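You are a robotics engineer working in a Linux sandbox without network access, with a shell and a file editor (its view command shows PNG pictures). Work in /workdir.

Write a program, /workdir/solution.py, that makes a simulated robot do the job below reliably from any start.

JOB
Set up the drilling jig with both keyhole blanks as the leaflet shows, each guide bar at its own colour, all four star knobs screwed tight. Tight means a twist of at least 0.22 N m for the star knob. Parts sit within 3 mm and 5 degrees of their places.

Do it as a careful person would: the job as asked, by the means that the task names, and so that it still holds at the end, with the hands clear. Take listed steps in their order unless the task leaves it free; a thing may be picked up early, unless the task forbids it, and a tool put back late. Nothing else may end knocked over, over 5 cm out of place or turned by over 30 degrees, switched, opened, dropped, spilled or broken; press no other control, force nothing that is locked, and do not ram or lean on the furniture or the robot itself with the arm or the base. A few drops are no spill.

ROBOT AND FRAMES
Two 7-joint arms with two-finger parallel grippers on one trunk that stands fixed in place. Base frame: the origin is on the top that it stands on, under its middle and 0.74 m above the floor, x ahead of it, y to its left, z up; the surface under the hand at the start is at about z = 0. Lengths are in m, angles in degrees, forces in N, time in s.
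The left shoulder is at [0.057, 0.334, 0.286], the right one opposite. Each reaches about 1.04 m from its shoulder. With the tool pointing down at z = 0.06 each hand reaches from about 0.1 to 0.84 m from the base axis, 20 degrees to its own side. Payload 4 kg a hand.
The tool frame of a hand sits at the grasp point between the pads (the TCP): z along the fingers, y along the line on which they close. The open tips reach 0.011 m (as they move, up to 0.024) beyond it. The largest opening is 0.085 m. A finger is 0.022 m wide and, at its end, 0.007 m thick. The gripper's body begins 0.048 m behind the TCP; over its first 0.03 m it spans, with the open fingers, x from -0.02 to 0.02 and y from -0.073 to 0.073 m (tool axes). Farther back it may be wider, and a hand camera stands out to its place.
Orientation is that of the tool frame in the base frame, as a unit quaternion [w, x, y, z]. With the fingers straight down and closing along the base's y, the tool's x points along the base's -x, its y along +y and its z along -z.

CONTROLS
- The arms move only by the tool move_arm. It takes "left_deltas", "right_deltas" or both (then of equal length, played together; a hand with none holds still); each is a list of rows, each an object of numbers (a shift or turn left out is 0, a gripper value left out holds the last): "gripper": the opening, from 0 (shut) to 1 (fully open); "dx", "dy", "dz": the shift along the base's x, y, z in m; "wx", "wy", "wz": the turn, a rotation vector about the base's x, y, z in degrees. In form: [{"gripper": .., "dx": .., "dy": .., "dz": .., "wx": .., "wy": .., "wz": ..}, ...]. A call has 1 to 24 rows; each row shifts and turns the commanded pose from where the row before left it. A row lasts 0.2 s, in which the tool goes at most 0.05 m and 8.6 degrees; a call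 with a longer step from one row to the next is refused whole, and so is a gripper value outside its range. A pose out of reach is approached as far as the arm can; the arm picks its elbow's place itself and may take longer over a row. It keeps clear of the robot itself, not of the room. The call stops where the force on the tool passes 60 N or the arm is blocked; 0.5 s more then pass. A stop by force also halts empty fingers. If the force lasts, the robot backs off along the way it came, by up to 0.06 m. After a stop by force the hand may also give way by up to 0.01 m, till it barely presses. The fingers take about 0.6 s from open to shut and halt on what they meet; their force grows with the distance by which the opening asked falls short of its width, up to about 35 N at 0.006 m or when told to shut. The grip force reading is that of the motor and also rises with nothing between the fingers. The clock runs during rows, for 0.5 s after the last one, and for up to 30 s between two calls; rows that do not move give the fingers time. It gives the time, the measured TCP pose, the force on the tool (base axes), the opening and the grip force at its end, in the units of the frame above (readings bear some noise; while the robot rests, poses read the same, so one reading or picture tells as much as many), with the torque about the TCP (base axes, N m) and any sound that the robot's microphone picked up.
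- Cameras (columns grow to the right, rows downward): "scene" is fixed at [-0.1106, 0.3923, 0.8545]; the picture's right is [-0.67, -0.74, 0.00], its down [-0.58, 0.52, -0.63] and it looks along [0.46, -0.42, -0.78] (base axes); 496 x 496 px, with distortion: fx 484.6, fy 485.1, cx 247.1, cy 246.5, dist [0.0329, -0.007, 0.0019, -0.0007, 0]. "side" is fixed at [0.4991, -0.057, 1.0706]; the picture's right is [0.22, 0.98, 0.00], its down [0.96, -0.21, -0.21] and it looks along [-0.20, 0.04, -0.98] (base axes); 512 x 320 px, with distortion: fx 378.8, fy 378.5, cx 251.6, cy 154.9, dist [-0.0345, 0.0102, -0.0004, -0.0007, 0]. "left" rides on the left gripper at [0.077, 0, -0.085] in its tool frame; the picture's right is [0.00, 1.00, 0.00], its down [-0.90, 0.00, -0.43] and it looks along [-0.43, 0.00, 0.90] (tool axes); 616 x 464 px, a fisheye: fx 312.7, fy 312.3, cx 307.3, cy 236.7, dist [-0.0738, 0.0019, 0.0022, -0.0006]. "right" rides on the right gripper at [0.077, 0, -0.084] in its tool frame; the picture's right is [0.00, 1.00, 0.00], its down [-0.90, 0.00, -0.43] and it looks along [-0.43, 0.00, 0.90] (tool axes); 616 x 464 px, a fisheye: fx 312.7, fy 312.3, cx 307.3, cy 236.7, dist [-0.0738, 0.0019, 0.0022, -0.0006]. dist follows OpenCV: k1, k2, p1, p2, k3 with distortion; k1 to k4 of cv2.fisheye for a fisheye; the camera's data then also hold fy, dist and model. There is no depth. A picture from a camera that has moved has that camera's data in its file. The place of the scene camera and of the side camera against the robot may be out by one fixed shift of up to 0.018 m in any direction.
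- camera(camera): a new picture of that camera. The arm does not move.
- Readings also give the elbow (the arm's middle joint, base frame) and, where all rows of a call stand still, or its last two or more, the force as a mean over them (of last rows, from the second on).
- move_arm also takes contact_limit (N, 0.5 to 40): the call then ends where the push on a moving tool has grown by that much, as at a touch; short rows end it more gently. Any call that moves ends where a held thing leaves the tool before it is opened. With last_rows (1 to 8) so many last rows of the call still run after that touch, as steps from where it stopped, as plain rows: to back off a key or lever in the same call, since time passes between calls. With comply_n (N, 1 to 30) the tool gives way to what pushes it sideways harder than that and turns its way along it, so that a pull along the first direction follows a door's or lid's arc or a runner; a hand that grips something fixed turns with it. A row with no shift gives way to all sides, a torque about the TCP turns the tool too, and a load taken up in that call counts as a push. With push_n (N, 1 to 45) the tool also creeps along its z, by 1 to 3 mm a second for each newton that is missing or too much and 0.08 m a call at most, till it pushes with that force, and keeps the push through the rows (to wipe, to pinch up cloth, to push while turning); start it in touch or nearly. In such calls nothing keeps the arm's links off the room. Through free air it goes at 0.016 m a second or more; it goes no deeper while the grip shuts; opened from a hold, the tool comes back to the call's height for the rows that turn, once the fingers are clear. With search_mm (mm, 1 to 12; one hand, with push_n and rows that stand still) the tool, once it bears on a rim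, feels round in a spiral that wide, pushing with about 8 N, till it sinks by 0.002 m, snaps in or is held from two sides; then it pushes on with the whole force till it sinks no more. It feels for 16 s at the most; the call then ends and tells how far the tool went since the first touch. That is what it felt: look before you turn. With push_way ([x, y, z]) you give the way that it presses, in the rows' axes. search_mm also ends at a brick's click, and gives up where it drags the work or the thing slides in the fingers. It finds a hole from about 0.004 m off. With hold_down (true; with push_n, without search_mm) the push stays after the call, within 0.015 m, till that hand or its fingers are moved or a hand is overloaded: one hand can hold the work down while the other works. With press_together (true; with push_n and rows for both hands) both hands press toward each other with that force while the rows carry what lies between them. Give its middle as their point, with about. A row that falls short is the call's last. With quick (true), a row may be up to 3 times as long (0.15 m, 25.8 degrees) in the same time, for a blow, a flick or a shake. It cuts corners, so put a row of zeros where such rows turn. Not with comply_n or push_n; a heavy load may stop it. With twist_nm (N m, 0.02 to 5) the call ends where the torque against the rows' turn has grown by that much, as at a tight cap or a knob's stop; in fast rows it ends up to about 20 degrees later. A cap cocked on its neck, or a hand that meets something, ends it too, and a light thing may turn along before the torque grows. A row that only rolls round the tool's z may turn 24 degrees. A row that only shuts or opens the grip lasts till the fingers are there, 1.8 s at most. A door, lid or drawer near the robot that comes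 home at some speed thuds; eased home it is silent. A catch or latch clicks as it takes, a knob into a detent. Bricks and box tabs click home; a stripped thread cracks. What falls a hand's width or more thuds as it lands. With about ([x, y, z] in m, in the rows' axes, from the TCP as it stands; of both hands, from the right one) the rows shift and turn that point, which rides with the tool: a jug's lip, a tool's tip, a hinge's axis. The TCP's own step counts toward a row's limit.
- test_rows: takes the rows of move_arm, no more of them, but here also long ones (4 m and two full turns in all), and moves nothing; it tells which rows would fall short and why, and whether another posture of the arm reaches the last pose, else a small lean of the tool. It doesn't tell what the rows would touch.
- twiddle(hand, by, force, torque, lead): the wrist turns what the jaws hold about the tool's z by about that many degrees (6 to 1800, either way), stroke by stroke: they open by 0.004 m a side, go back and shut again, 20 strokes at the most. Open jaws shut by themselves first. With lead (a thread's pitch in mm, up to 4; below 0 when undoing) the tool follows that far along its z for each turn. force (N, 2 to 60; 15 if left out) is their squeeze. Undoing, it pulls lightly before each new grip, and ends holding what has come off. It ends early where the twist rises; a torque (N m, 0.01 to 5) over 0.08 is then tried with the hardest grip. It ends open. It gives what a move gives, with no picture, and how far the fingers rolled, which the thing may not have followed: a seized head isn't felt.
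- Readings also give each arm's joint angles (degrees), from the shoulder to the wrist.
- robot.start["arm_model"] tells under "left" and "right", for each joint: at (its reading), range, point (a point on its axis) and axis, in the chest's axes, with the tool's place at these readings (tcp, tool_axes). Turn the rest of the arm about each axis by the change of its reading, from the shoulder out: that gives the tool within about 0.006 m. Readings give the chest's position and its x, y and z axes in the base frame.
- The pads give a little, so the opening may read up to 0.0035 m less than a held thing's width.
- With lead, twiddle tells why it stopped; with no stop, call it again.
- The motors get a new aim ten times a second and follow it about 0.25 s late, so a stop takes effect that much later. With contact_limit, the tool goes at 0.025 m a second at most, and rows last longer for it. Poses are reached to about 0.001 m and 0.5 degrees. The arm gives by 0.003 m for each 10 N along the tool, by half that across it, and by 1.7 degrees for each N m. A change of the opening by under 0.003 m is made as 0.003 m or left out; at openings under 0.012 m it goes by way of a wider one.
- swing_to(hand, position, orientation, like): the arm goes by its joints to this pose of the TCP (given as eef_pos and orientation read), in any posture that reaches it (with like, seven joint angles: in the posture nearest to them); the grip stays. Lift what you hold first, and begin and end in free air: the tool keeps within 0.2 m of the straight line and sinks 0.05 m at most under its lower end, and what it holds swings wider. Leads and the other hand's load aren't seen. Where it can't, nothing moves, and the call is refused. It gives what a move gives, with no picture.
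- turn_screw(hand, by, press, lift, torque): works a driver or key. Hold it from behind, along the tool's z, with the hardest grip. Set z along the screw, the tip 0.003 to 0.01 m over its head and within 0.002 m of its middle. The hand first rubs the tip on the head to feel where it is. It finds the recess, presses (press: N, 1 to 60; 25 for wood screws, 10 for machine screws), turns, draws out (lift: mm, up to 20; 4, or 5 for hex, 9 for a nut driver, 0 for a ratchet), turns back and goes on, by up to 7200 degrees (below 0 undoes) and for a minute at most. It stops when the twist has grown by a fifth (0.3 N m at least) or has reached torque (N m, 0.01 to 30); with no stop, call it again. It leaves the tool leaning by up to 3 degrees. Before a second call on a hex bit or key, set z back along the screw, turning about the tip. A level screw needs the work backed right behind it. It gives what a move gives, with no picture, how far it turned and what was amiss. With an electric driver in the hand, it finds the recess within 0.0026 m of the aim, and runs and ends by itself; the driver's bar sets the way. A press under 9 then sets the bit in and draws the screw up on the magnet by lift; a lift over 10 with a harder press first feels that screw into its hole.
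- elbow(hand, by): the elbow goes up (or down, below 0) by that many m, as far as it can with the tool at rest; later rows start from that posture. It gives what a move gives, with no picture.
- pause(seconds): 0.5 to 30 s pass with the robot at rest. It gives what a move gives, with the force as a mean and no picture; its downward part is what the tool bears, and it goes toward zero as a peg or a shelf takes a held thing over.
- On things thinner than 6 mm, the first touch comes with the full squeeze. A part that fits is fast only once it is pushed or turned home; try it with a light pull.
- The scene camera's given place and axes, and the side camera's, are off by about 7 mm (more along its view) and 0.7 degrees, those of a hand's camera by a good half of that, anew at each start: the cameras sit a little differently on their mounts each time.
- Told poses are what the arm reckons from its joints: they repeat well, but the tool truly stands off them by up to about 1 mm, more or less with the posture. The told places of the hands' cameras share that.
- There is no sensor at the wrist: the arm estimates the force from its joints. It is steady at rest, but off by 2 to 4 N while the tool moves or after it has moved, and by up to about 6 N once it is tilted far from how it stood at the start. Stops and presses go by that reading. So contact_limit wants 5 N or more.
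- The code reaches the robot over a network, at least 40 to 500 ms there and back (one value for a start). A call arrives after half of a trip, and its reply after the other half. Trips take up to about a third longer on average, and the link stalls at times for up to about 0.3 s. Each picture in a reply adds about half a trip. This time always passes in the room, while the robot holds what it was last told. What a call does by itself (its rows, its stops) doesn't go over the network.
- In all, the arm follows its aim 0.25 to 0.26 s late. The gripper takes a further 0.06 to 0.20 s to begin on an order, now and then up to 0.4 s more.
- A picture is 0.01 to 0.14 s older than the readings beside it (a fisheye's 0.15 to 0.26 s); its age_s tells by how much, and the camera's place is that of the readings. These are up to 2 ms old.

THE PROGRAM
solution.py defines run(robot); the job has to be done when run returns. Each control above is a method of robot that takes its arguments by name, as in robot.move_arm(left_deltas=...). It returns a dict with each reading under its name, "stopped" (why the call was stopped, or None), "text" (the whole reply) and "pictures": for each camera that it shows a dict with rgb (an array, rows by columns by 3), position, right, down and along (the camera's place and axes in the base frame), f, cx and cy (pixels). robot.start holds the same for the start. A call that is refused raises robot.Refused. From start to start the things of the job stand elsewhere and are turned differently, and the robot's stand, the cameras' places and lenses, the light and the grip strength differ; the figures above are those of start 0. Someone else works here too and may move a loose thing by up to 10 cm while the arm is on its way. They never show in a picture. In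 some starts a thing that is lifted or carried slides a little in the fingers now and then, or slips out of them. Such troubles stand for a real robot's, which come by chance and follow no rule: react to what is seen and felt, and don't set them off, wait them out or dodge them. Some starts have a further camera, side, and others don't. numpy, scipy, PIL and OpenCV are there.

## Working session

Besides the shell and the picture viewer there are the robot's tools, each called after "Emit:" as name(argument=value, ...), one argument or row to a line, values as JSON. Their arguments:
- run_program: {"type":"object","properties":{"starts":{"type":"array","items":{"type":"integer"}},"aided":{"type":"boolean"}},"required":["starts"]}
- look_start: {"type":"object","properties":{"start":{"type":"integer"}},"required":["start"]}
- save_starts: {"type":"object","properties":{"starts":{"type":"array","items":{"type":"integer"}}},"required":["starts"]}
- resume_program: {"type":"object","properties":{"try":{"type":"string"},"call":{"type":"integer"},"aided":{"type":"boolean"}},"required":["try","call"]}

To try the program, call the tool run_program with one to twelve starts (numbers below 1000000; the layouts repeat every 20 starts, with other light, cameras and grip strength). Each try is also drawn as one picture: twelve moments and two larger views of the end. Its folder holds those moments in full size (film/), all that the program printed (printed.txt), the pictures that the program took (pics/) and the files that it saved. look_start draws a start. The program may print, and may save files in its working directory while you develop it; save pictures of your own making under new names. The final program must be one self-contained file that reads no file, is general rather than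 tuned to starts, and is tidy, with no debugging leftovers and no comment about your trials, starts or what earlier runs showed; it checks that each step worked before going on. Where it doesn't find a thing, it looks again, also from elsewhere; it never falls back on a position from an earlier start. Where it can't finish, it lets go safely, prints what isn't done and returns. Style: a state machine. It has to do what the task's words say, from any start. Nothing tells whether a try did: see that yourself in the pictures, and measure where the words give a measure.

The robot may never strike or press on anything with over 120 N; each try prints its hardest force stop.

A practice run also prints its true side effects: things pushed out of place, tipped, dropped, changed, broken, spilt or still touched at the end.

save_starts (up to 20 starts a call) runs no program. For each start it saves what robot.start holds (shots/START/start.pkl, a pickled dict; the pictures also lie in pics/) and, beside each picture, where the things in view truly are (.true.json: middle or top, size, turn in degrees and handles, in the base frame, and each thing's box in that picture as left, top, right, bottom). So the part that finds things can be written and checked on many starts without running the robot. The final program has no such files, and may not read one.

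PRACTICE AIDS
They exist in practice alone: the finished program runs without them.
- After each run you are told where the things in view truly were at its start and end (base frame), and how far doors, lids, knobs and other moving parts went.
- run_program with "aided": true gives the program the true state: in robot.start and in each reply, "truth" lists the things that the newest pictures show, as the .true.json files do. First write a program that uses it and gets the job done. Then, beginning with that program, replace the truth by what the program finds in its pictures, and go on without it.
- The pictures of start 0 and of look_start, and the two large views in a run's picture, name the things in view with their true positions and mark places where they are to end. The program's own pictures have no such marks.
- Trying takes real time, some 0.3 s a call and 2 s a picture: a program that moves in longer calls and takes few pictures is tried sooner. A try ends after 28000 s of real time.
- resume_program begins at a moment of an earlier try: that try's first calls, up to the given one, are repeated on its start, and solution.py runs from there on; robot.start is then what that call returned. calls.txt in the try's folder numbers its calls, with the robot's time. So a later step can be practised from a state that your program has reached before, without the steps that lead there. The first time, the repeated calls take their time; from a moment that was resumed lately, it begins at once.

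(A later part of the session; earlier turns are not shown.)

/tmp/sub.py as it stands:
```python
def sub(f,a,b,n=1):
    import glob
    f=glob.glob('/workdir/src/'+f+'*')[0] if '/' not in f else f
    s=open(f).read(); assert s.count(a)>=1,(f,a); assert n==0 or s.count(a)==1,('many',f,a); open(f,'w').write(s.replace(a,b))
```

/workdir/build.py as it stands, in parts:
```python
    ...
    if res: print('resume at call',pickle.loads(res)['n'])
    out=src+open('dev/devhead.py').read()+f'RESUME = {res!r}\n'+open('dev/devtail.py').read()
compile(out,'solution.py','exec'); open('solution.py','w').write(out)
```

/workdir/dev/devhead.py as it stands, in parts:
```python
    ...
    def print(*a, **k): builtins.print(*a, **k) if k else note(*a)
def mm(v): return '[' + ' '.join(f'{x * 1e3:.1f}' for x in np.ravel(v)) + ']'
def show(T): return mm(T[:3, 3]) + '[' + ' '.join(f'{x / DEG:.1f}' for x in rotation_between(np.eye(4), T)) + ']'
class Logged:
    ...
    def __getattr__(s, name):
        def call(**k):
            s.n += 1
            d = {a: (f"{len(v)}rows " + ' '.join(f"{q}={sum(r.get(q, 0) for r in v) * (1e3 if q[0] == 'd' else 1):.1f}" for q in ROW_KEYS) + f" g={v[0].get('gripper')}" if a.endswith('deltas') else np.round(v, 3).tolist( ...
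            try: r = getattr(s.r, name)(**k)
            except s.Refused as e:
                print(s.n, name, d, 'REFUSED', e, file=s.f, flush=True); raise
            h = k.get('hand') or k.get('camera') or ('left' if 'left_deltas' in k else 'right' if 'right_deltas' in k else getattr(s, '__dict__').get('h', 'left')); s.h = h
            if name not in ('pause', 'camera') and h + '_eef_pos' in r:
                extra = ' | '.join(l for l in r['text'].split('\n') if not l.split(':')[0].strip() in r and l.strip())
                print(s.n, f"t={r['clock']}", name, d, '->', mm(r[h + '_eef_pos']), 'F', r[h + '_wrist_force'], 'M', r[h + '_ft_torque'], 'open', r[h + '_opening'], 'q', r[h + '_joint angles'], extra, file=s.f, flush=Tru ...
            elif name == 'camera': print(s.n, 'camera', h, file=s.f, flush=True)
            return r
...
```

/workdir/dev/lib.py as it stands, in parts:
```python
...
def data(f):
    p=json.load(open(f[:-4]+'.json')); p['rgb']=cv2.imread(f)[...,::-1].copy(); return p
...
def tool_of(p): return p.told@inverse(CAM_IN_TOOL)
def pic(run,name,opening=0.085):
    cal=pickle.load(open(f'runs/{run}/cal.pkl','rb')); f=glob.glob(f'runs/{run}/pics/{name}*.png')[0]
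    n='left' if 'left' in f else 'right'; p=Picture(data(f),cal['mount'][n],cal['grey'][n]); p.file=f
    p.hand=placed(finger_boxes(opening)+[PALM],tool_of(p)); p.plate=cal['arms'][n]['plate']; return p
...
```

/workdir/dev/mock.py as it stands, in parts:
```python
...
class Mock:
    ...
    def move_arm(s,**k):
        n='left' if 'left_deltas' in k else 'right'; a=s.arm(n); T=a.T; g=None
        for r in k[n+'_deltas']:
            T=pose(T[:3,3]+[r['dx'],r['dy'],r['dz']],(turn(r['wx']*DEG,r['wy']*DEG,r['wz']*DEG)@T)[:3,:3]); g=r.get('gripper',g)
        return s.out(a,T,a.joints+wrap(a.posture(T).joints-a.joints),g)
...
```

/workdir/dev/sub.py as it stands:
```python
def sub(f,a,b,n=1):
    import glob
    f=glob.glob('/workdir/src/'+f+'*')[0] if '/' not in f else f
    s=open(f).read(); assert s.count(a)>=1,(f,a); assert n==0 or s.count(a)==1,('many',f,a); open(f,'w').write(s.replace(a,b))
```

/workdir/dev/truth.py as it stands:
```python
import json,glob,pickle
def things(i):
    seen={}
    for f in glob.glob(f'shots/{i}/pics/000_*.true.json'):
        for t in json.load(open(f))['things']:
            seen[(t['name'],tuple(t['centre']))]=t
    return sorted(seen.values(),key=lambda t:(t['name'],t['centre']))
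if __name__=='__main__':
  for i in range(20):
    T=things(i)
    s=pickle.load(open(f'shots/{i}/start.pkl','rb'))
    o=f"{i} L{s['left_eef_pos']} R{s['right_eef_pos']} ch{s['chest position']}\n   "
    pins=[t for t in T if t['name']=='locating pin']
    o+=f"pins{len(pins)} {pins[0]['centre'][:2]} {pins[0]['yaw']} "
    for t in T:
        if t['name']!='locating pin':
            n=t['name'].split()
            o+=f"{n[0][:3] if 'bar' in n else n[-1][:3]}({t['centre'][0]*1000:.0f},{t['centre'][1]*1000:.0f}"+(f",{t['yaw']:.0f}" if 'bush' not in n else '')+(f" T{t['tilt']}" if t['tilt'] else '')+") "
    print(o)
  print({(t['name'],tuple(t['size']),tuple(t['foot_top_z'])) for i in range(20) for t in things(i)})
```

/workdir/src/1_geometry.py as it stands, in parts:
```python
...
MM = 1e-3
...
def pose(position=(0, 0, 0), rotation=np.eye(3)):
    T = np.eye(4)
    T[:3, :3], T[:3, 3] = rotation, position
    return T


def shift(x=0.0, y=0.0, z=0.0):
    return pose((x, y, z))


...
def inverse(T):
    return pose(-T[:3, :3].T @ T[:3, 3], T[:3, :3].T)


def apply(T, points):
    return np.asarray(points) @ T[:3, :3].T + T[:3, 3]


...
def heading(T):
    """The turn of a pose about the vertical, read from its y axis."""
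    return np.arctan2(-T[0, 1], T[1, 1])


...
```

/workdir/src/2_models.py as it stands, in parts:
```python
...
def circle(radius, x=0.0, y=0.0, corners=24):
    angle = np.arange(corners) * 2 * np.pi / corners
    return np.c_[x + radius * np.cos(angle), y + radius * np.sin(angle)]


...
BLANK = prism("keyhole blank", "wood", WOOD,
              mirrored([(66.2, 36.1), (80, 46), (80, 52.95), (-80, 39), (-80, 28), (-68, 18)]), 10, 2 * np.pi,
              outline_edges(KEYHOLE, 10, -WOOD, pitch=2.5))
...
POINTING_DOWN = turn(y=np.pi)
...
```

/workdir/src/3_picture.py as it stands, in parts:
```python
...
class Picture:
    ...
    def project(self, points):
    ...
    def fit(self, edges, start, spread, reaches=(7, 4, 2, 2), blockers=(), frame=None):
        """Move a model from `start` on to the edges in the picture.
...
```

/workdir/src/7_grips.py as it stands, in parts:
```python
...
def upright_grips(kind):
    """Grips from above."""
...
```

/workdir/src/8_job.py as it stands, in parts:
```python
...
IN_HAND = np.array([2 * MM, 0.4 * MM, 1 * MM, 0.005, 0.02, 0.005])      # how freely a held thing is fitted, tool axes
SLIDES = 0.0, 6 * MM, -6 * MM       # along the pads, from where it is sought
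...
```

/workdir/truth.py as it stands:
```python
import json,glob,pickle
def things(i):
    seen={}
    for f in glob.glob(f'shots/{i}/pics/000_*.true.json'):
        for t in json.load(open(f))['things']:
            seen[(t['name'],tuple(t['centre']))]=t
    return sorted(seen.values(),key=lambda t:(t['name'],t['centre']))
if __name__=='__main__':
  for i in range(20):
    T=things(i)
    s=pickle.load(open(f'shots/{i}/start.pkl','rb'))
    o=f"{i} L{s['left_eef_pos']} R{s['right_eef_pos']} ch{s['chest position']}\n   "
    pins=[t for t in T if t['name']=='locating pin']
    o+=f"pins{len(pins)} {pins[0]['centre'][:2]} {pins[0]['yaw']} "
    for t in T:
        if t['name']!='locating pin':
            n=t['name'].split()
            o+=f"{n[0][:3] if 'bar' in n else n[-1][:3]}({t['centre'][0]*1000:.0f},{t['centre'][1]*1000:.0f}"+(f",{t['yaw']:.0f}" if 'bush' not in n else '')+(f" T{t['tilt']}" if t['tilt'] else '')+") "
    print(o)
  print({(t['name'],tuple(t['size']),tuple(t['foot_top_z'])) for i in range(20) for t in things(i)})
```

View /tmp/a.png

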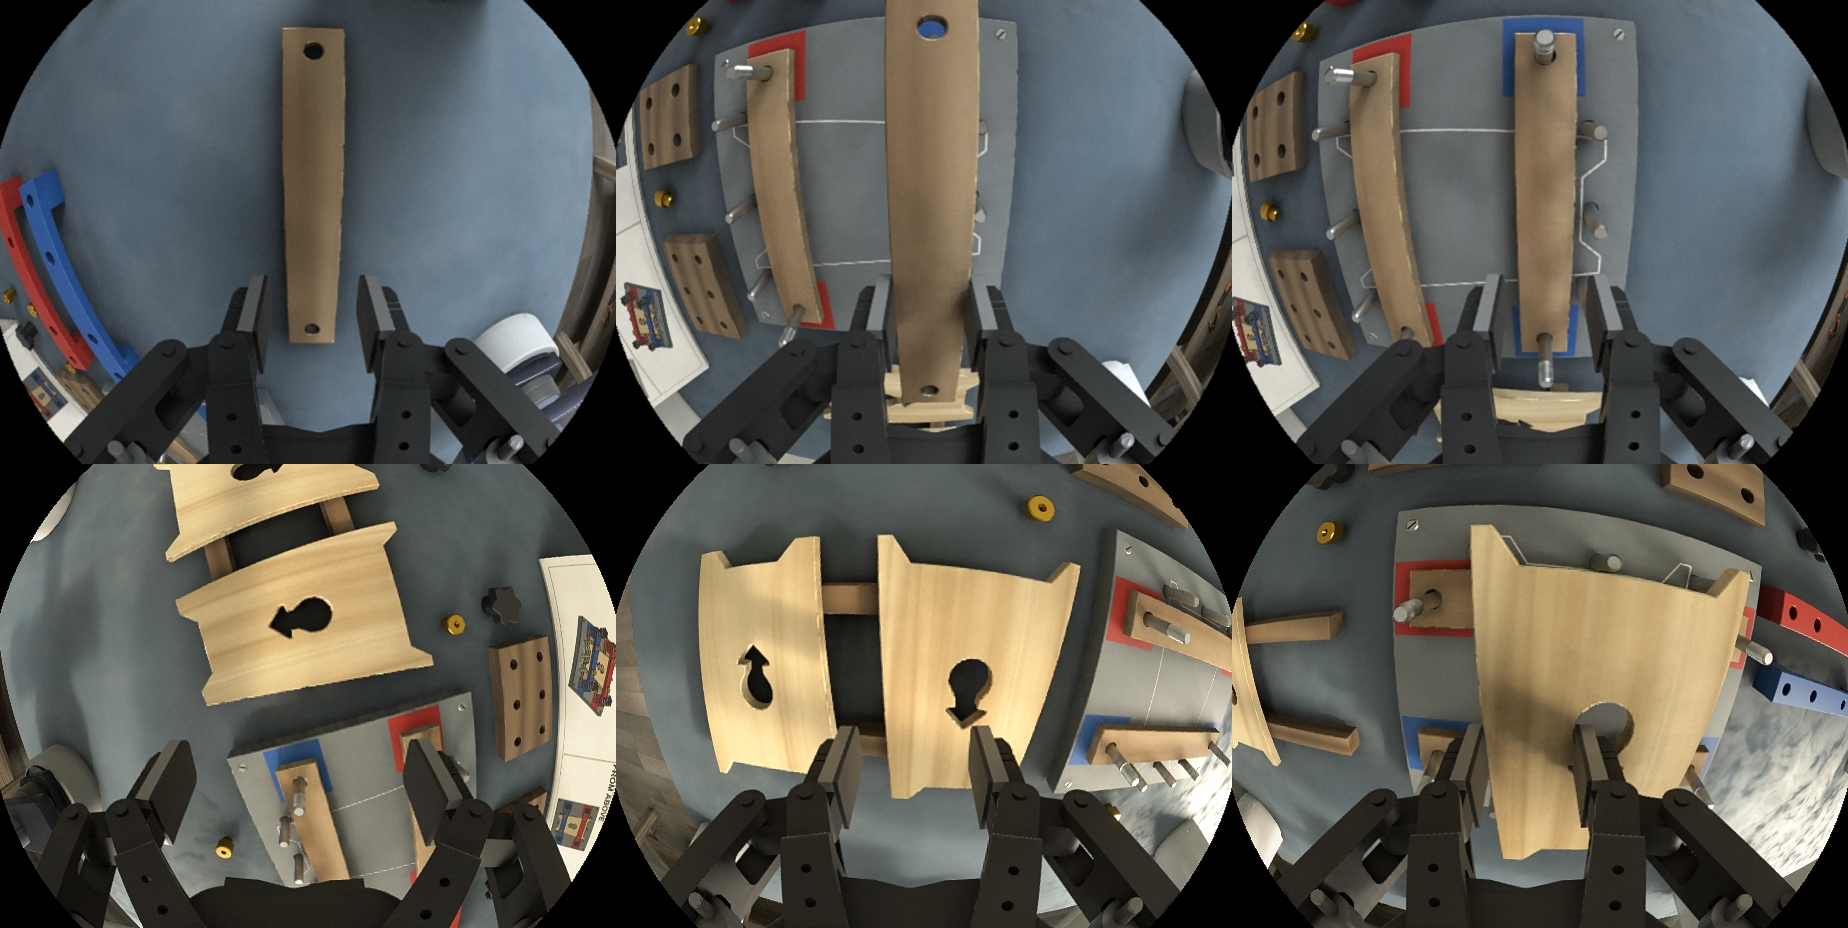

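```bash
cd /workdir && cat >> dev/lib.py <<'E'
def shots(run):
    calls=[int(l.split()[0]) for l in open(f'runs/{run}/log.txt') if l.split()[1]=='camera']
    fs=sorted((f for f in glob.glob(f'runs/{run}/pics/*.png') if '/000_' not in f),key=lambda f:int(os.path.basename(f).split('_')[0]))
    assert len(calls)==len(fs),(len(calls),len(fs))
    return dict(zip(calls,[os.path.basename(f)[:-4] for f in fs]))
def picat(run,call,opening=0.085): return pic(run,shots(run)[call],opening)
def sheet(ims,cols,f='/tmp/a.png',k=1):
    ims=list(ims)+[np.zeros_like(ims[0])]*(-len(ims)%cols)
    im=np.vstack([np.hstack(ims[i:i+cols]) for i in range(0,len(ims),cols)])
    cv2.imwrite(f,cv2.resize(im,None,fx=k,fy=k,interpolation=cv2.INTER_AREA)[...,::-1])
E
cat > dev/pv.py <<'E'
# pv.py RUN:call,call ... 
import sys;sys.path.insert(0,'dev')
from lib import *
ims=[]
for a in sys.argv[1:]:
    run,cs=a.split(':'); S=shots(run)
    for c in cs.split(','):
        c=min(k for k in S if k>=int(c)); im=data(f'runs/{run}/pics/{S[c]}.png')['rgb']; cv2.putText(im,str(c),(5,25),0,0.8,(0,255,0),2); ims.append(im)
sheet(ims,min(3,len(ims)),k=0.75 if len(ims)>2 else 1)
E
python3 dev/pv.py 021_start23:323,326 021_start27:445,449,458,590
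```

```text
(no output)
```

View /tmp/a.png

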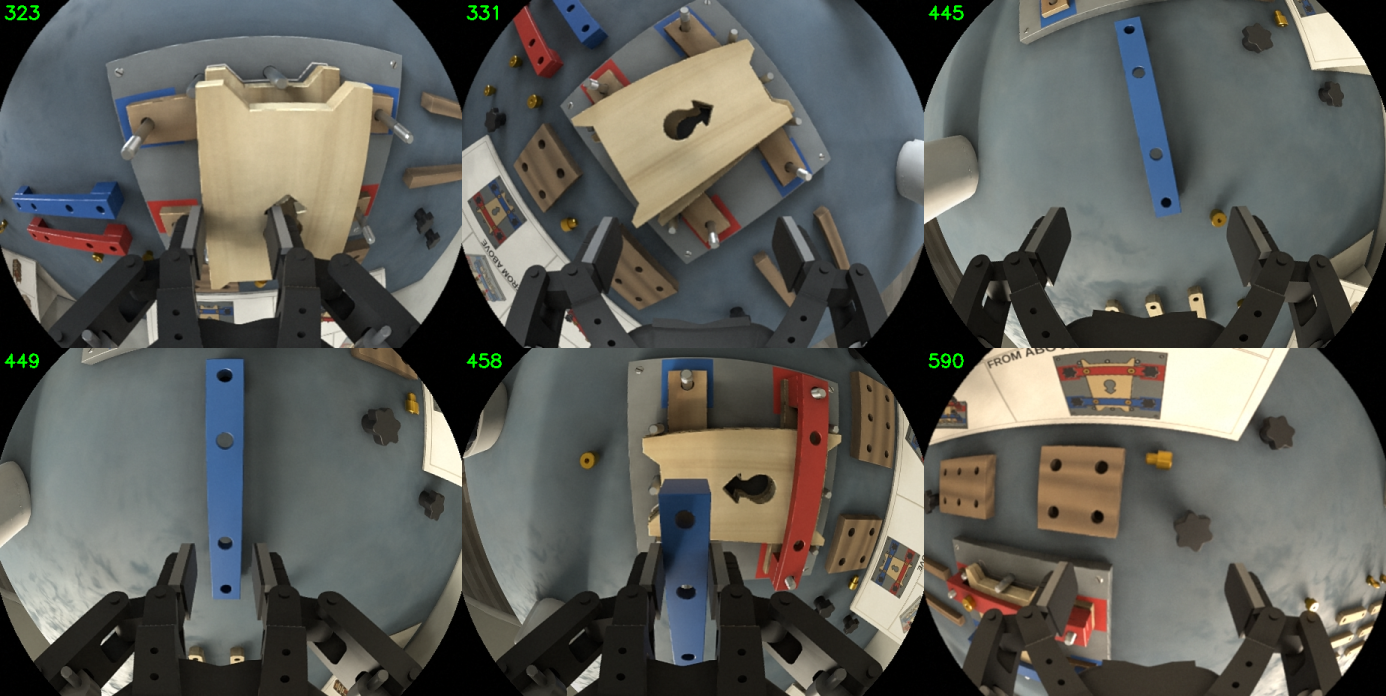

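```bash
cd /workdir && for r in runs/016_* runs/019_* runs/021_*; do awk -v r=$(basename $r) '/^== /{if(s)print r, s; s=""; on=($0 ~ /keyhole/); if(on) s=$2":"} on&&/held|down|searched|check|SEAT|CHECK/{gsub(/  +/,""); sub(/ F \[.*/,""); if($1=="down"||$1=="searched") sub(/ \[[^]]*\]/,""); s=s" | "$0} END{if(s)print r,s}' $r/notes.txt; done | cut -c1-260
```

```text
019_start20 8: | at seat [0.1 0.2 -0.0] 0.99 174; held [-0.0 2.2 1.2][-0.3 -0.2 0.7] 0.85 82 open 36.0 call 287 | down [0.3 -0.2 -0.9] | check [0.2 0.2 -0.6][-0.0 -0.1 0.1] 0.91 132
019_start20 9: | at seat [-0.1 0.4 0.2] 0.97 182; held [1.5 1.5 -0.3][-0.3 0.6 -0.0] 0.73 85 open 36.0 call 313 | down [0.2 -0.1 0.1] | check [1.0 0.5 -0.8][-0.0 -0.1 -0.6] 0.93 134
019_start21 8: | at seat [-0.2 0.1 -0.2] 1.00 192; held [0.3 -1.5 0.7][0.3 -0.0 0.3] 0.88 67 open 36.1 call 300 | down [0.6 -0.2 -0.7] | check [0.6 -0.0 -0.6][-0.0 0.0 -0.4] 0.92 128
019_start21 9: | at seat [-0.4 -0.0 0.0] 0.99 181; held [0.2 -1.5 -0.3][0.3 -0.2 -0.2] 0.88 68 open 36.1 call 324 | down [0.6 0.2 -1.4] | check [0.2 -0.3 -1.0][0.0 -0.0 0.1] 0.93 128
019_start22 8: | at seat [0.6 -0.3 -0.0] 0.99 190; held [1.0 -1.2 1.2][0.3 -0.6 0.6] 0.85 67 open 36.0 call 299 | down [-0.0 0.4 -1.0] | check [0.1 0.4 -0.6][-0.0 0.1 -0.2] 0.83 126
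019_start22 9: | at seat [-0.0 0.3 0.3] 0.98 175; held [0.3 0.1 -0.9][0.2 -0.9 0.5] 0.52 84 open 36.0 call 329 | down [2.0 -0.4 6.6] | searched [3.1 -4.6 -0.0] | down [3.3 -4.8 -0.0] | check [2.8 -2.5 -0.9][-0.0 -0.1 0.0] 0.87 135 | check [2.7 -2.3 -1.2][0.0 0
019_start23 8: | at seat [-0.1 0.1 0.1] 0.99 188; held [0.7 -1.5 0.3][0.3 -0.4 0.6] 0.90 81 open 36.0 call 291 | down [-0.2 -0.3 -0.7] | check [-0.1 -0.4 -0.5][0.0 -0.0 -0.2] 0.90 125
019_start23 9: | at seat [-0.5 0.5 0.5] 0.99 181; held [0.2 1.2 0.1][-0.1 -0.5 0.3] 0.88 86 open 36.0 call 323 | down [0.3 -0.2 -0.5] | check [0.6 0.5 -0.6][-0.0 -0.1 0.1] 0.94 134
019_start24 8: | at seat [0.4 -0.4 0.2] 1.00 190; held [0.3 1.9 0.1][-0.4 -0.3 -0.3] 0.88 76 open 36.0 call 301 | down [0.6 -0.3 -0.8] | check [1.2 -0.7 -0.5][0.0 0.0 0.3] 0.96 122
019_start24 9: | at seat [0.2 0.3 0.0] 0.99 180; held [0.1 -1.1 0.5][0.2 -0.3 -0.4] 0.86 74 open 36.0 call 325 | down [0.7 0.3 -0.8] | check [0.7 0.1 -0.9][0.0 -0.0 -0.3] 0.89 129
019_start25 8: | at seat [0.7 -0.4 0.1] 0.99 189; held [-0.0 -1.6 0.0][0.3 0.1 0.4] 0.93 80 open 36.0 call 295 | down [0.6 0.1 -0.5] | check [1.0 0.1 -0.3][0.0 0.0 -0.2] 0.89 123
019_start25 9: | at seat [-0.1 0.3 0.3] 0.96 159; held [-0.3 0.8 -0.5][-0.2 0.2 -0.1] 0.61 85 open 36.0 call 326 | down [0.2 -0.7 0.3] | check [0.9 0.5 -0.4][0.0 -0.0 -0.8] 0.91 132
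019_start27 8: | at seat [0.1 0.2 -0.3] 0.99 178; held [0.4 -2.2 1.0][0.5 -0.3 -0.2] 0.81 73 open 35.8 call 489 | down [-0.5 -1.0 -1.5] | check [-0.1 -0.7 -0.7][0.0 -0.0 0.0] 0.89 127
019_start27 9: | at seat [0.2 0.1 -0.1] 0.99 192; held [0.1 2.0 0.2][-0.4 -0.2 -0.3] 0.86 71 open 35.8 call 514 | down [0.4 -1.3 -0.8] | check [0.6 -1.3 -0.6][0.0 0.1 0.1] 0.92 121
019_start28 8: | at seat [0.3 -0.8 -0.0] 1.00 146; held [1.6 1.7 0.1][-0.3 -0.4 0.2] 0.85 82 open 36.0 call 314 | down [0.7 0.0 -0.8] | check [0.3 -0.6 -0.5][0.0 0.1 0.2] 0.89 123
019_start28 9: | at seat [0.8 -0.5 0.1] 0.95 141; held [1.5 -1.8 -0.4][0.5 -0.6 0.8] 0.90 81 open 35.5 call 339 | down [0.3 0.7 -1.0] | check [0.9 0.4 -0.8][-0.0 0.1 -0.5] 0.93 125
019_start29 8: | at seat [0.1 0.2 0.4] 0.99 176; held [0.1 0.9 0.2][-0.2 -0.3 0.2] 0.86 85 open 36.1 call 291 | down [0.3 -0.2 -0.8] | check [0.9 0.2 -0.5][-0.0 -0.0 0.2] 0.90 134
019_start29 9: | at seat [-0.7 0.0 -0.1] 0.99 177; held [0.2 -1.4 0.9][0.3 -0.2 0.1] 0.91 70 open 36.1 call 321 | down [1.0 1.1 -1.3] | check [0.8 0.8 -1.0][0.0 -0.1 0.0] 0.91 126
019_start30 8: | at seat [0.2 -0.3 0.3] 1.00 195; held [0.4 1.7 0.6][-0.4 -0.4 -0.1] 0.89 79 open 36.0 call 291 | down [0.3 0.2 -0.4] | check [0.4 0.2 -0.2][0.0 0.1 0.3] 0.92 124
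019_start30 9: | at seat [0.4 0.1 -0.0] 0.97 180; held [-0.2 1.1 0.9][0.1 -0.7 0.8] 0.89 84 open 36.0 call 322 | down [0.3 -0.3 -0.8] | check [0.6 0.1 -0.7][-0.0 -0.0 -0.1] 0.93 131
019_start31 8: | at seat [-0.0 0.3 0.4] 0.98 182; held [0.3 1.4 0.4][-0.3 -0.3 0.6] 0.88 84 open 35.9 call 297 | down [0.3 -0.3 -0.3] | check [0.9 0.2 -0.2][-0.0 -0.0 -0.3] 0.88 130
019_start31 9: | at seat [-0.4 0.3 -0.1] 0.97 176; held [-0.0 -1.9 0.7][0.3 -0.5 -0.6] 0.91 78 open 35.9 call 327 | down [1.5 0.1 -1.4] | check [1.2 -0.0 -0.8][0.0 -0.1 -0.2] 0.92 126
021_start21 8: | held [0.5 0.1 1.1][-0.2 -0.1 0.3] 0.87 0.61 0.80 71 | down [0.3 0.4 -0.3] | check [-0.0 0.4 -0.8][-0.0 0.0 -0.2] 0.93 125
021_start21 9: | held [-0.5 0.1 -0.0][-0.0 -0.5 -0.4] 0.88 0.67 0.80 67 | down [-0.2 0.6 -1.0] | check [-0.3 0.3 -1.0][0.0 -0.1 0.1] 0.91 128
021_start22 8: | held [0.6 0.5 0.1][-0.2 -0.1 0.6] 0.84 0.62 0.81 67 | down [0.1 -0.3 -0.2] | check [0.1 -0.5 -0.3][-0.0 0.1 -0.4] 0.90 122
021_start22 9: | held [2.3 -0.2 -0.3][0.1 -0.2 0.4] 0.84 0.83 0.68 88 | down [0.4 0.1 -0.8] | check [0.7 -0.3 -0.8][-0.0 -0.1 0.3] 0.91 138
021_start23 8: | held [-0.0 0.1 -0.1][-0.1 0.1 0.6] 0.88 0.91 0.73 81 | down [-0.0 0.4 -0.4] | check [-0.4 0.0 -0.4][0.0 -0.0 -0.2] 0.88 122
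021_start23 9: | held [-0.4 -0.4 0.7][0.1 0.1 0.8] 0.88 0.90 0.83 84 | down [0.6 -1.2 11.2] | SEAT: the keyhole blank has left the fingers
021_start27 8: | held [0.3 0.5 0.3][-0.2 0.2 -0.7] 0.86 0.59 0.85 87 | down [0.2 0.5 -0.9] | check [0.2 0.4 -0.5][0.0 0.1 -0.2] 0.93 136
021_start27 9: | held [-1.3 0.2 0.9][-0.0 -0.4 -0.6] 0.88 0.56 0.78 67 | down [0.8 0.3 -0.5] | check [0.4 0.4 -0.9][0.0 -0.0 0.4] 0.95 129awk: fatal: cannot open file `runs/016_start0/notes.txt' for reading: No such file or directory
awk: fatal: cannot open file `runs/016_start1/notes.txt' for reading: No such file or directory
awk: fatal: cannot open file `runs/016_start14/notes.txt' for reading: No such file or directory
awk: fatal: cannot open file `runs/016_start18/notes.txt' for reading: No such file or directory
awk: fatal: cannot open file `runs/016_start2/notes.txt' for reading: No such file or directory
awk: fatal: cannot open file `runs/016_start3/notes.txt' for reading: No such file or directory
awk: fatal: cannot open file `runs/016_start4/notes.txt' for reading: No such file or directory
awk: fatal: cannot open file `runs/016_start5/notes.txt' for reading: No such file or directory
awk: fatal: cannot open file `runs/016_start6/notes.txt' for reading: No such file or directory
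awk: fatal: cannot open file `runs/016_start7/notes.txt' for reading: No such file or directory
awk: fatal: cannot open file `runs/016_start8/notes.txt' for reading: No such file or directory
awk: fatal: cannot open file `runs/016_start9/notes.txt' for reading: No such file or directory
```

```bash
cd /workdir && grep -E "^(324|325) " runs/021_start23/log.txt; grep -E "^(32[4-5]|3[23][0-9]) " runs/021_start23/calls.txt | head -3;  cat runs/021_start23/printed.txt | head; cat > /tmp/v.py <<'E'
import sys;sys.path.insert(0,'dev')
from lib import *
p=picat('021_start23',323,0.036); tool=tool_of(p)
g=[g for g in upright_grips(BLANK) if np.allclose(g.tool[:3,3],[-.0059,-.0274,.0288],atol=5e-4) and abs(heading(g.tool@POINTING_DOWN))<0.2][0]
held=inverse(g.tool)
fits=[p.fit(BLANK.edges,tool@shift(x)@held,IN_HAND,(6,4,2),frame=tool) for x in SLIDES]
for f in fits: print(show(inverse(tool)@f.pose@inverse(held)),f.score, show(inverse(p.plate)@f.pose))
im=cv2.resize(data(p.file)['rgb'],None,fx=2.5,fy=2.5,interpolation=cv2.INTER_CUBIC)
for f,c in zip(fits[:2],[(255,0,0),(0,255,0)]):
    for a in p.project(apply(f.pose,BLANK.edges.points)): cv2.circle(im,tuple(np.round((a+.5)*2.5-.5).astype(int)),2,c,-1)
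cv2.imwrite('/tmp/a.png',im[100:1050,400:1400,::-1])
E
python3 /tmp/v.py
```

```text
324 t=554.4 move_arm {'left_deltas': '1rows dx=0.3 dy=0.7 dz=-7.0 wx=-0.1 wy=0.1 wz=0.8 g=None'} -> [309.9 63.3 87.2] F [0.6, -1.4, 1.4] M [0.14, 0.15, 0.06] open 0.036 q [52.7, 24.9, -0.6, 126.4, 20.2, 23.4, 113.0] 
325 t=556.2 move_arm {'left_deltas': '6rows dx=0.0 dy=0.0 dz=-23.6 wx=0.0 wy=0.0 wz=0.0 g=None', 'contact_limit': 8} -> [309.3 61.4 77.7] F [-0.7, -0.9, 9.3] M [0.2, 0.03, 0.06] open 0.0 q [53.2, 26.4, -0.1, 126.8, 21.2, 21.5, 111.8] 
320 551.6 s swing_to
321 552.4 s move_arm
322 553.5 s pause
left 11 cpu 158
[-0.3 0.4 0.1][-0.0 0.0 0.9] 0.9058823529411765 [1.0 -0.4 65.2][0.3 -0.2 -0.8]
[-0.1 0.3 0.0][-0.0 -0.1 0.9] 0.8953488372093024 [0.8 -0.4 65.2][0.3 -0.3 -0.8]
[-1.1 0.3 0.3][-0.1 0.2 0.9] 0.8048780487804879 [1.7 -0.4 65.2][0.4 0.0 -0.8]
```

View /tmp/a.png

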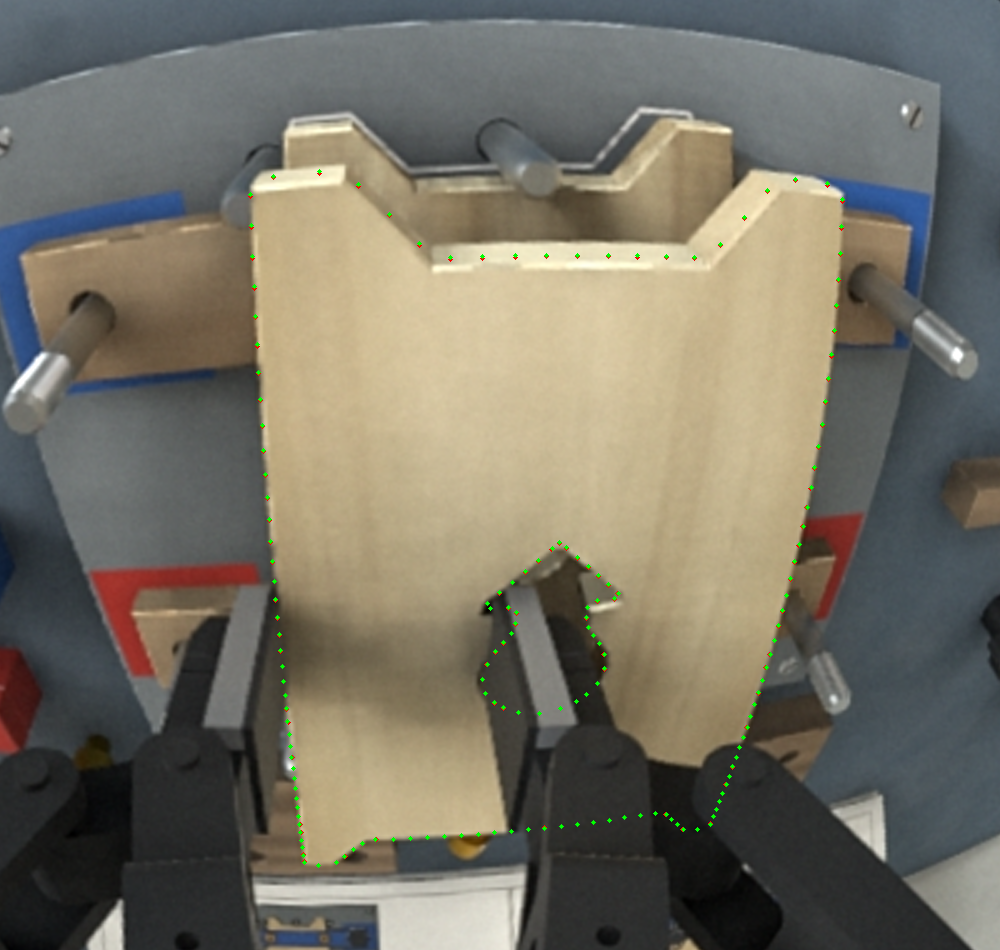

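```bash
cd /workdir && cat exp.py; cat dev/e4.py | head -40; python3 - <<'E'
import sys; sys.path.insert(0,'dev')
from sub import sub
sub('dev/devtail.py',"h + '_joint angles'], extra, file","h + '_joint angles'], r.get('stopped') or '', extra, file") if False else None
s=open('dev/devtail.py').read().replace("r[h + '_joint angles'], extra, file","r[h + '_joint angles'], r.get('stopped') or '', extra, file"); open('dev/devtail.py','w').write(s)
E
cat > dev/e5.py <<'E'
def run(robot):
    def p(r): print(r['clock'], mm(r['left_eef_pos']), r['left_wrist_force'], r['left_ft_torque'], r['left_opening'], r['stopped'])
    p(robot.move_arm(left_deltas=[dict(dx=.0003,dy=.0007,dz=-.007,wx=-.1,wy=.1,wz=.8)]))
    for i in range(12):
        p(robot.move_arm(left_deltas=[dict(dz=-.001)]*2+[{}]*3))
        if i in (2,4,6,11): robot.camera(camera='left')
E
python3 exp.py dev/e5.py
```

```text
import sys,glob
src=''.join(open(f).read() for f in sorted(glob.glob('src/*.py')))
out=src+open('dev/devhead.py').read()+'\ndef checkpoint(*a): pass\n'+open(sys.argv[1]).read()
compile(out,'solution.py','exec'); open('solution.py','w').write(out)
def run(robot):
    import builtins
    robot = Logged(robot); quiet()
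    job = Job(robot); cell = job.cell
    job.calibrate(); job.survey(); pickle.dump(dict(plate=cell.plate, leaflets=[(b.T, b.half) for b in cell.leaflets], arms={a.name: dict(plate=a.plate) for a in cell.arms}, mount={a.name: a.mount for a in cell.arms}, grey={a.name: a.grey for a in cell.arms}), open('cal.pkl', 'wb'))
    rg = np.random.default_rng(int(abs(robot.start["left_eef_pos"][0]) * 1e4))
    shots, count = [], [0]
    look = cell.look
    def counted():
        count[0] += 1
        return look()
    first = sum(' camera ' in l for l in open('log.txt'))
    cell.look = counted
    S = LEAFLET_STEPS
    order = [(0, 'near'), (0, 'near'), (0, 'mat'), (0, 'plate'), (0, 'near'), (12, 'near'), (12, 'near'), (12, 'near'), (16, 'near'), (16, 'near'), (16, 'near'),
             (12, 'plate'), (16, 'plate'), (10, 'near'), (8, 'near'), (11, 'near'), (6, 'near')]
    for n, where in order:
        job.todo = [S[n]]; kind = S[n].kind; job.setbacks = -100; state = State.FIND
        note("==", kind.name, where)
        try:
            for _ in range(8):
                if state not in (State.FIND, State.PLAN, State.PICK): break
                state = getattr(job, state.name.lower())()
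                if state is State.PLAN and attitude(job.sighting.pose) != UPRIGHT:
                    job.leads[kind].pop(0); state = State.FIND
            if state is not State.LINE_UP:
                note("skipped", state); continue
            arm = cell.arm
            T = shift(*rg.normal(0, 0.004, 2), rg.uniform(0, 0.012) + 0.012 * (kind is PIN)) @ arm.aim
            if where != 'near':
                p = apply(cell.plate, [rg.uniform(-0.025, 0.025), rg.uniform(-0.06, 0.06), 0] if where == 'plate' else [rg.uniform(-0.14, -0.125), rg.uniform(0.0, 0.1), 0])
                T = pose(np.r_[p[:2], T[2, 3] + 0.025], T[:3, :3]); cell.travel(arm, T, job.load())
            if kind in RESTS and kind is not PIN:
                T = T @ turn(y=rg.choice([-1, 1]) * rg.uniform(10, 38) * DEG)
            elif kind is not PIN:
                T = shift(z=0.005) @ T @ turn(x=rg.choice([-1, 1]) * rg.uniform(0, 22 if kind in BARS.values() else 8) * DEG) @ turn(y=rg.normal(0, 3) * DEG)
            else:
                T = T @ turn(y=rg.normal(0, 8) * DEG)
            if cell.reach_cost(arm, T) < 100 and cell.body_cost(T, cell.obstacles()) < 100: arm.glide(T)
            place = (arm.T @ job.held)[:3, 3] * [1, 1, 0]
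```

Emit:
resume_program(
  try="runs/021_start23",
  call=323,
)

```text
start 23: the program ran to its end; ended at 574 s after 17 calls; force stops 0; side effects: jig blank is still touched; picture: runs/022_start23/film.png
truly, at the start (base frame, m): locating pin middle [0.462, 0.211, 0.028], turned -90.0 degrees; locating pin middle [0.462, 0.175, 0.028], turned -90.0 degrees; locating pin middle [0.462, 0.139, 0.028], turned -90.0 degrees; locating pin middle [0.498, 0.211, 0.028], turned -90.0 degrees; locating pin middle [0.498, 0.175, 0.028], turned -90.0 degrees; locating pin middle [0.498, 0.139, 0.028], turned -90.0 degrees; backing strip middle [0.149, -0.174, 0.005], turned -101.0 degrees; keyhole blank middle [0.3, 0.283, 0.023], turned -90.0 degrees; blue guide bar middle [0.337, -0.148, 0.014], turned -92.0 degrees; drill bush middle [0.439, 0.111, 0.008], turned 91.0 degrees; drill bush middle [0.504, -0.15, 0.011], turned 16.0 degrees; backing strip middle [0.23, -0.176, 0.005], turned -96.0 degrees; keyhole blank middle [0.3, 0.407, 0.023], turned 90.0 degrees; red guide bar middle [0.397, -0.163, 0.014], turned -92.0 degrees; drill bush middle [0.44, -0.055, 0.011], turned -69.0 degrees; drill bush middle [0.439, -0.134, 0.011], turned 101.0 degrees
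truly, at the end (base frame, m): locating pin middle [0.386, 0.147, 0.028], turned -29.0 degrees; locating pin middle [0.244, 0.045, 0.028], turned -135.0 degrees; locating pin middle [0.242, 0.09, 0.028], turned -119.0 degrees; locating pin middle [0.244, 0.135, 0.028], turned -120.0 degrees; backing strip middle [0.268, 0.089, 0.023], turned -90.0 degrees; keyhole blank middle [0.315, 0.089, 0.039], turned -90.0 degrees; blue guide bar middle [0.337, -0.148, 0.014], turned -92.0 degrees; drill bush middle [0.501, 0.085, 0.008], turned -109.0 degrees; drill bush middle [0.504, -0.15, 0.011], turned 16.0 degrees; backing strip middle [0.362, 0.09, 0.023], turned -90.0 degrees; keyhole blank middle [0.321, 0.084, 0.049], turned -93.0 degrees; red guide bar middle [0.397, -0.163, 0.014], turned -92.0 degrees; drill bush middle [0.44, -0.055, 0.011], turned -69.0 degrees; drill bush middle [0.439, -0.134, 0.011], turned 101.0 degrees; star knob middle [0.419, 0.322, 0.015], turned -144.0 degrees; star knob middle [0.511, -0.096, 0.015], turned 156.0 degrees
554.4 [309.7 63.3 86.9] [0.5, -1.8, 1.0] [0.18, 0.15, 0.09] 0.036 None
556.0 [309.6 63.0 85.4] [0.3, -1.2, 0.4] [0.16, 0.15, 0.09] 0.036 None
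557.6 [310.0 62.6 83.6] [-0.4, -1.1, 1.0] [0.12, -0.06, 0.1] 0.036 None
559.2 [310.1 62.9 80.9] [-1.3, -0.2, -0.2] [-0.02, -0.2, 0.09] 0.036 None
560.9 [310.1 63.0 79.7] [-0.1, -0.6, 0.8] [0.08, -0.13, 0.04] 0.036 None
562.5 [309.3 62.8 77.9] [1.2, -1.7, 2.3] [0.34, 0.05, 0.05] 0.036 None
564.2 [309.6 62.8 75.8] [0.5, -0.5, 1.9] [0.15, 0.0, 0.02] 0.036 None
565.8 [310.0 61.9 77.6] [0.1, 0.5, 11.9] [-0.06, 0.36, 0.03] 0.0 None
567.6 [310.1 61.6 77.6] [-0.2, 1.3, 16.4] [-0.06, 0.41, 0.03] 0.0 None
569.2 [310.2 61.4 77.6] [-0.9, 2.5, 21.3] [-0.04, 0.43, -0.01] 0.0 None
570.8 [310.3 61.1 77.5] [-0.7, 2.1, 25.6] [-0.01, 0.5, 0.02] 0.0 None
572.3 [310.3 60.9 77.4] [-1.2, 3.1, 30.4] [0.02, 0.54, 0.0] 0.0 None
573.9 [310.3 60.8 77.4] [-1.8, 4.0, 35.3] [0.01, 0.58, 0.03] 0.0 None
```

```bash
cd /workdir && ls runs/022_start23/pics runs/022_start23/film; cat > /tmp/v.py <<'E'
import sys;sys.path.insert(0,'dev')
from lib import *
fs=sorted(glob.glob('runs/022_start23/pics/*_left.png'))[-4:]
sheet([data(f)['rgb'][20:420,130:560] for f in fs],2,k=1.6)
E
python3 /tmp/v.py
```

```text
runs/022_start23/film:
00_0s.png
01_32s.png
02_59s.png
03_86s.png
04_109s.png
05_146s.png
06_191s.png
07_238s.png
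08_296s.png
09_375s.png
10_468s.png
11_574s.png

runs/022_start23/pics:
367_left.json
367_left.png
372_left.json
372_left.png
375_left.json
375_left.png
378_left.json
378_left.png
384_left.json
384_left.png
```

View /tmp/a.png

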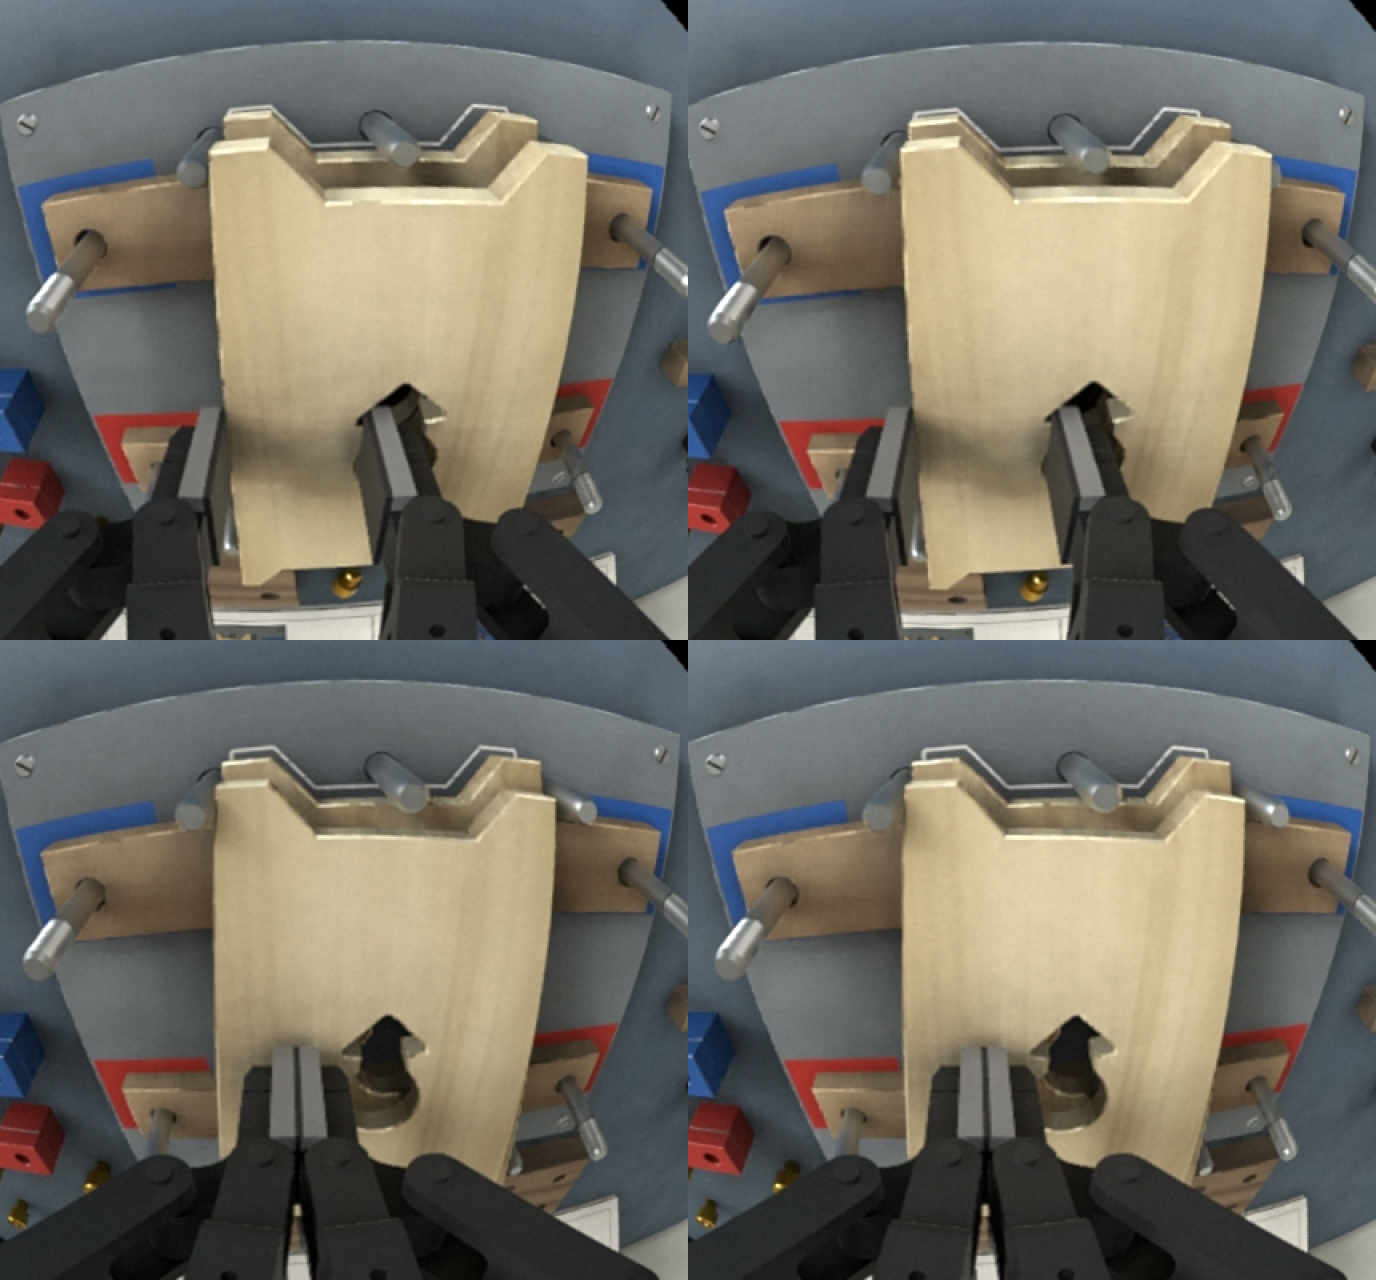

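```bash
cd /workdir && cat > dev/e5.py <<'E'
def run(robot):
    def p(r): print(r['clock'], mm(r['left_eef_pos']), r['left_wrist_force'], r['left_ft_torque'], r['left_opening'], r['stopped'])
    p(robot.move_arm(left_deltas=[dict(dx=.0003,dy=.0007,dz=-.007,wx=-.1,wy=.1,wz=.8)]))
    t=np.arange(48)/8
    P=np.vstack([[0,0,0],np.c_[1.5*np.cos(2*np.pi*t),1.5*np.sin(2*np.pi*t),-5-t*1.0],[0,0,-11]])*MM
    rows=[dict(zip(('dx','dy','dz'),map(float,d))) for d in np.diff(P,axis=0)]
    for i in range(0,49,4):
        p(robot.move_arm(left_deltas=rows[i:i+4],contact_limit=12))
    robot.camera(camera='left')
    p(robot.move_arm(left_deltas=[dict(dz=-.004)]*3,contact_limit=8))
    robot.camera(camera='left')
    p(robot.move_arm(left_deltas=[dict(gripper=0.48)]))
    p(robot.move_arm(left_deltas=[dict(dz=.01)]*5))
E
python3 exp.py dev/e5.py
```

```text
(no output)
```

Emit:
resume_program(
  try="runs/021_start23",
  call=323,
)

```text
start 23: the program ran to its end; ended at 576 s after 19 calls; force stops 0; side effects: none; picture: runs/023_start23/film.png
truly, at the start (base frame, m): locating pin middle [0.462, 0.211, 0.028], turned -90.0 degrees; locating pin middle [0.462, 0.175, 0.028], turned -90.0 degrees; locating pin middle [0.462, 0.139, 0.028], turned -90.0 degrees; locating pin middle [0.498, 0.211, 0.028], turned -90.0 degrees; locating pin middle [0.498, 0.175, 0.028], turned -90.0 degrees; locating pin middle [0.498, 0.139, 0.028], turned -90.0 degrees; backing strip middle [0.149, -0.174, 0.005], turned -101.0 degrees; keyhole blank middle [0.3, 0.283, 0.023], turned -90.0 degrees; blue guide bar middle [0.337, -0.148, 0.014], turned -92.0 degrees; drill bush middle [0.439, 0.111, 0.008], turned 91.0 degrees; drill bush middle [0.504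, -0.15, 0.011], turned 16.0 degrees; backing strip middle [0.23, -0.176, 0.005], turned -96.0 degrees; keyhole blank middle [0.3, 0.407, 0.023], turned 90.0 degrees; red guide bar middle [0.397, -0.163, 0.014], turned -92.0 degrees; drill bush middle [0.44, -0.055, 0.011], turned -69.0 degrees; drill bush middle [0.439, -0.134, 0.011], turned 101.0 degrees
truly, at the end (base frame, m): locating pin middle [0.386, 0.033, 0.028], turned -121.0 degrees; locating pin middle [0.387, 0.09, 0.028], turned -104.0 degrees; locating pin middle [0.386, 0.147, 0.028], turned -30.0 degrees; locating pin middle [0.244, 0.046, 0.028], turned -135.0 degrees; locating pin middle [0.242, 0.09, 0.028], turned -119.0 degrees; locating pin middle [0.244, 0.135, 0.028], turned -120.0 degrees; backing strip middle [0.267, 0.09, 0.023], turned -90.0 degrees; keyhole blank middle [0.315, 0.09, 0.033], turned -90.0 degrees; blue guide bar middle [0.337, -0.148, 0.014], turned -92.0 degrees; drill bush middle [0.501, 0.085, 0.008], turned -109.0 degrees; drill bush middle [0.504, -0.15, 0.011], turned 16.0 degrees; backing strip middle [0.362, 0.09, 0.023], turned -90.0 degrees; keyhole blank middle [0.317, 0.09, 0.042], turned -90.0 degrees; red guide bar middle [0.397, -0.163, 0.014], turned -92.0 degrees; drill bush middle [0.44, -0.055, 0.011], turned -69.0 degrees; drill bush middle [0.439, -0.134, 0.011], turned 101.0 degrees
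554.4 [309.7 62.9 87.6] [0.5, -1.5, 1.1] [0.13, 0.11, 0.06] 0.036 None
555.8 [308.8 64.1 81.9] [0.7, -1.3, 1.1] [0.17, -0.01, 0.15] 0.036 None
557.2 [310.8 62.0 81.6] [-1.6, 0.1, -0.6] [-0.06, -0.35, 0.11] 0.036 None
558.6 [308.5 63.5 81.4] [-1.4, 0.9, -1.3] [-0.17, -0.23, 0.07] 0.036 None
560.0 [310.5 61.3 80.7] [-0.7, 0.0, 0.5] [-0.14, -0.08, 0.05] 0.036 None
561.3 [308.6 64.7 80.6] [1.0, -0.8, -0.9] [0.06, 0.04, -0.06] 0.036 None
562.7 [310.3 62.0 79.8] [0.9, 0.0, -1.3] [0.0, 0.02, -0.02] 0.036 None
564.1 [308.2 63.9 79.0] [1.5, 0.3, -1.5] [-0.14, 0.08, 0.04] 0.036 None
565.5 [310.3 61.5 78.7] [1.0, -0.9, -0.4] [0.06, 0.05, 0.06] 0.036 None
566.9 [308.9 63.8 78.4] [0.3, -0.1, 0.6] [-0.09, 0.01, -0.01] 0.036 None
568.3 [310.3 61.6 78.0] [1.2, 0.9, 0.1] [-0.19, 0.17, 0.02] 0.036 None
569.7 [308.6 63.6 78.7] [0.0, -0.1, 0.9] [0.01, 0.0, 0.09] 0.036 None
571.1 [310.5 61.4 78.1] [-0.7, 0.7, 0.7] [-0.17, -0.09, 0.09] 0.036 None
571.9 [309.9 63.3 77.7] [-0.5, 0.5, 0.1] [-0.1, -0.11, 0.03] 0.036 None
573.2 [309.3 62.9 66.5] [-0.7, 0.6, 4.8] [-0.04, -0.15, 0.19] 0.036 None
574.7 [309.5 62.8 65.4] [0.2, 0.0, 3.2] [0.02, 0.04, 0.15] 0.0403 None
576.3 [309.6 62.6 116.1] [0.6, -1.2, -0.5] [0.07, 0.02, 0.13] 0.0403 None
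```

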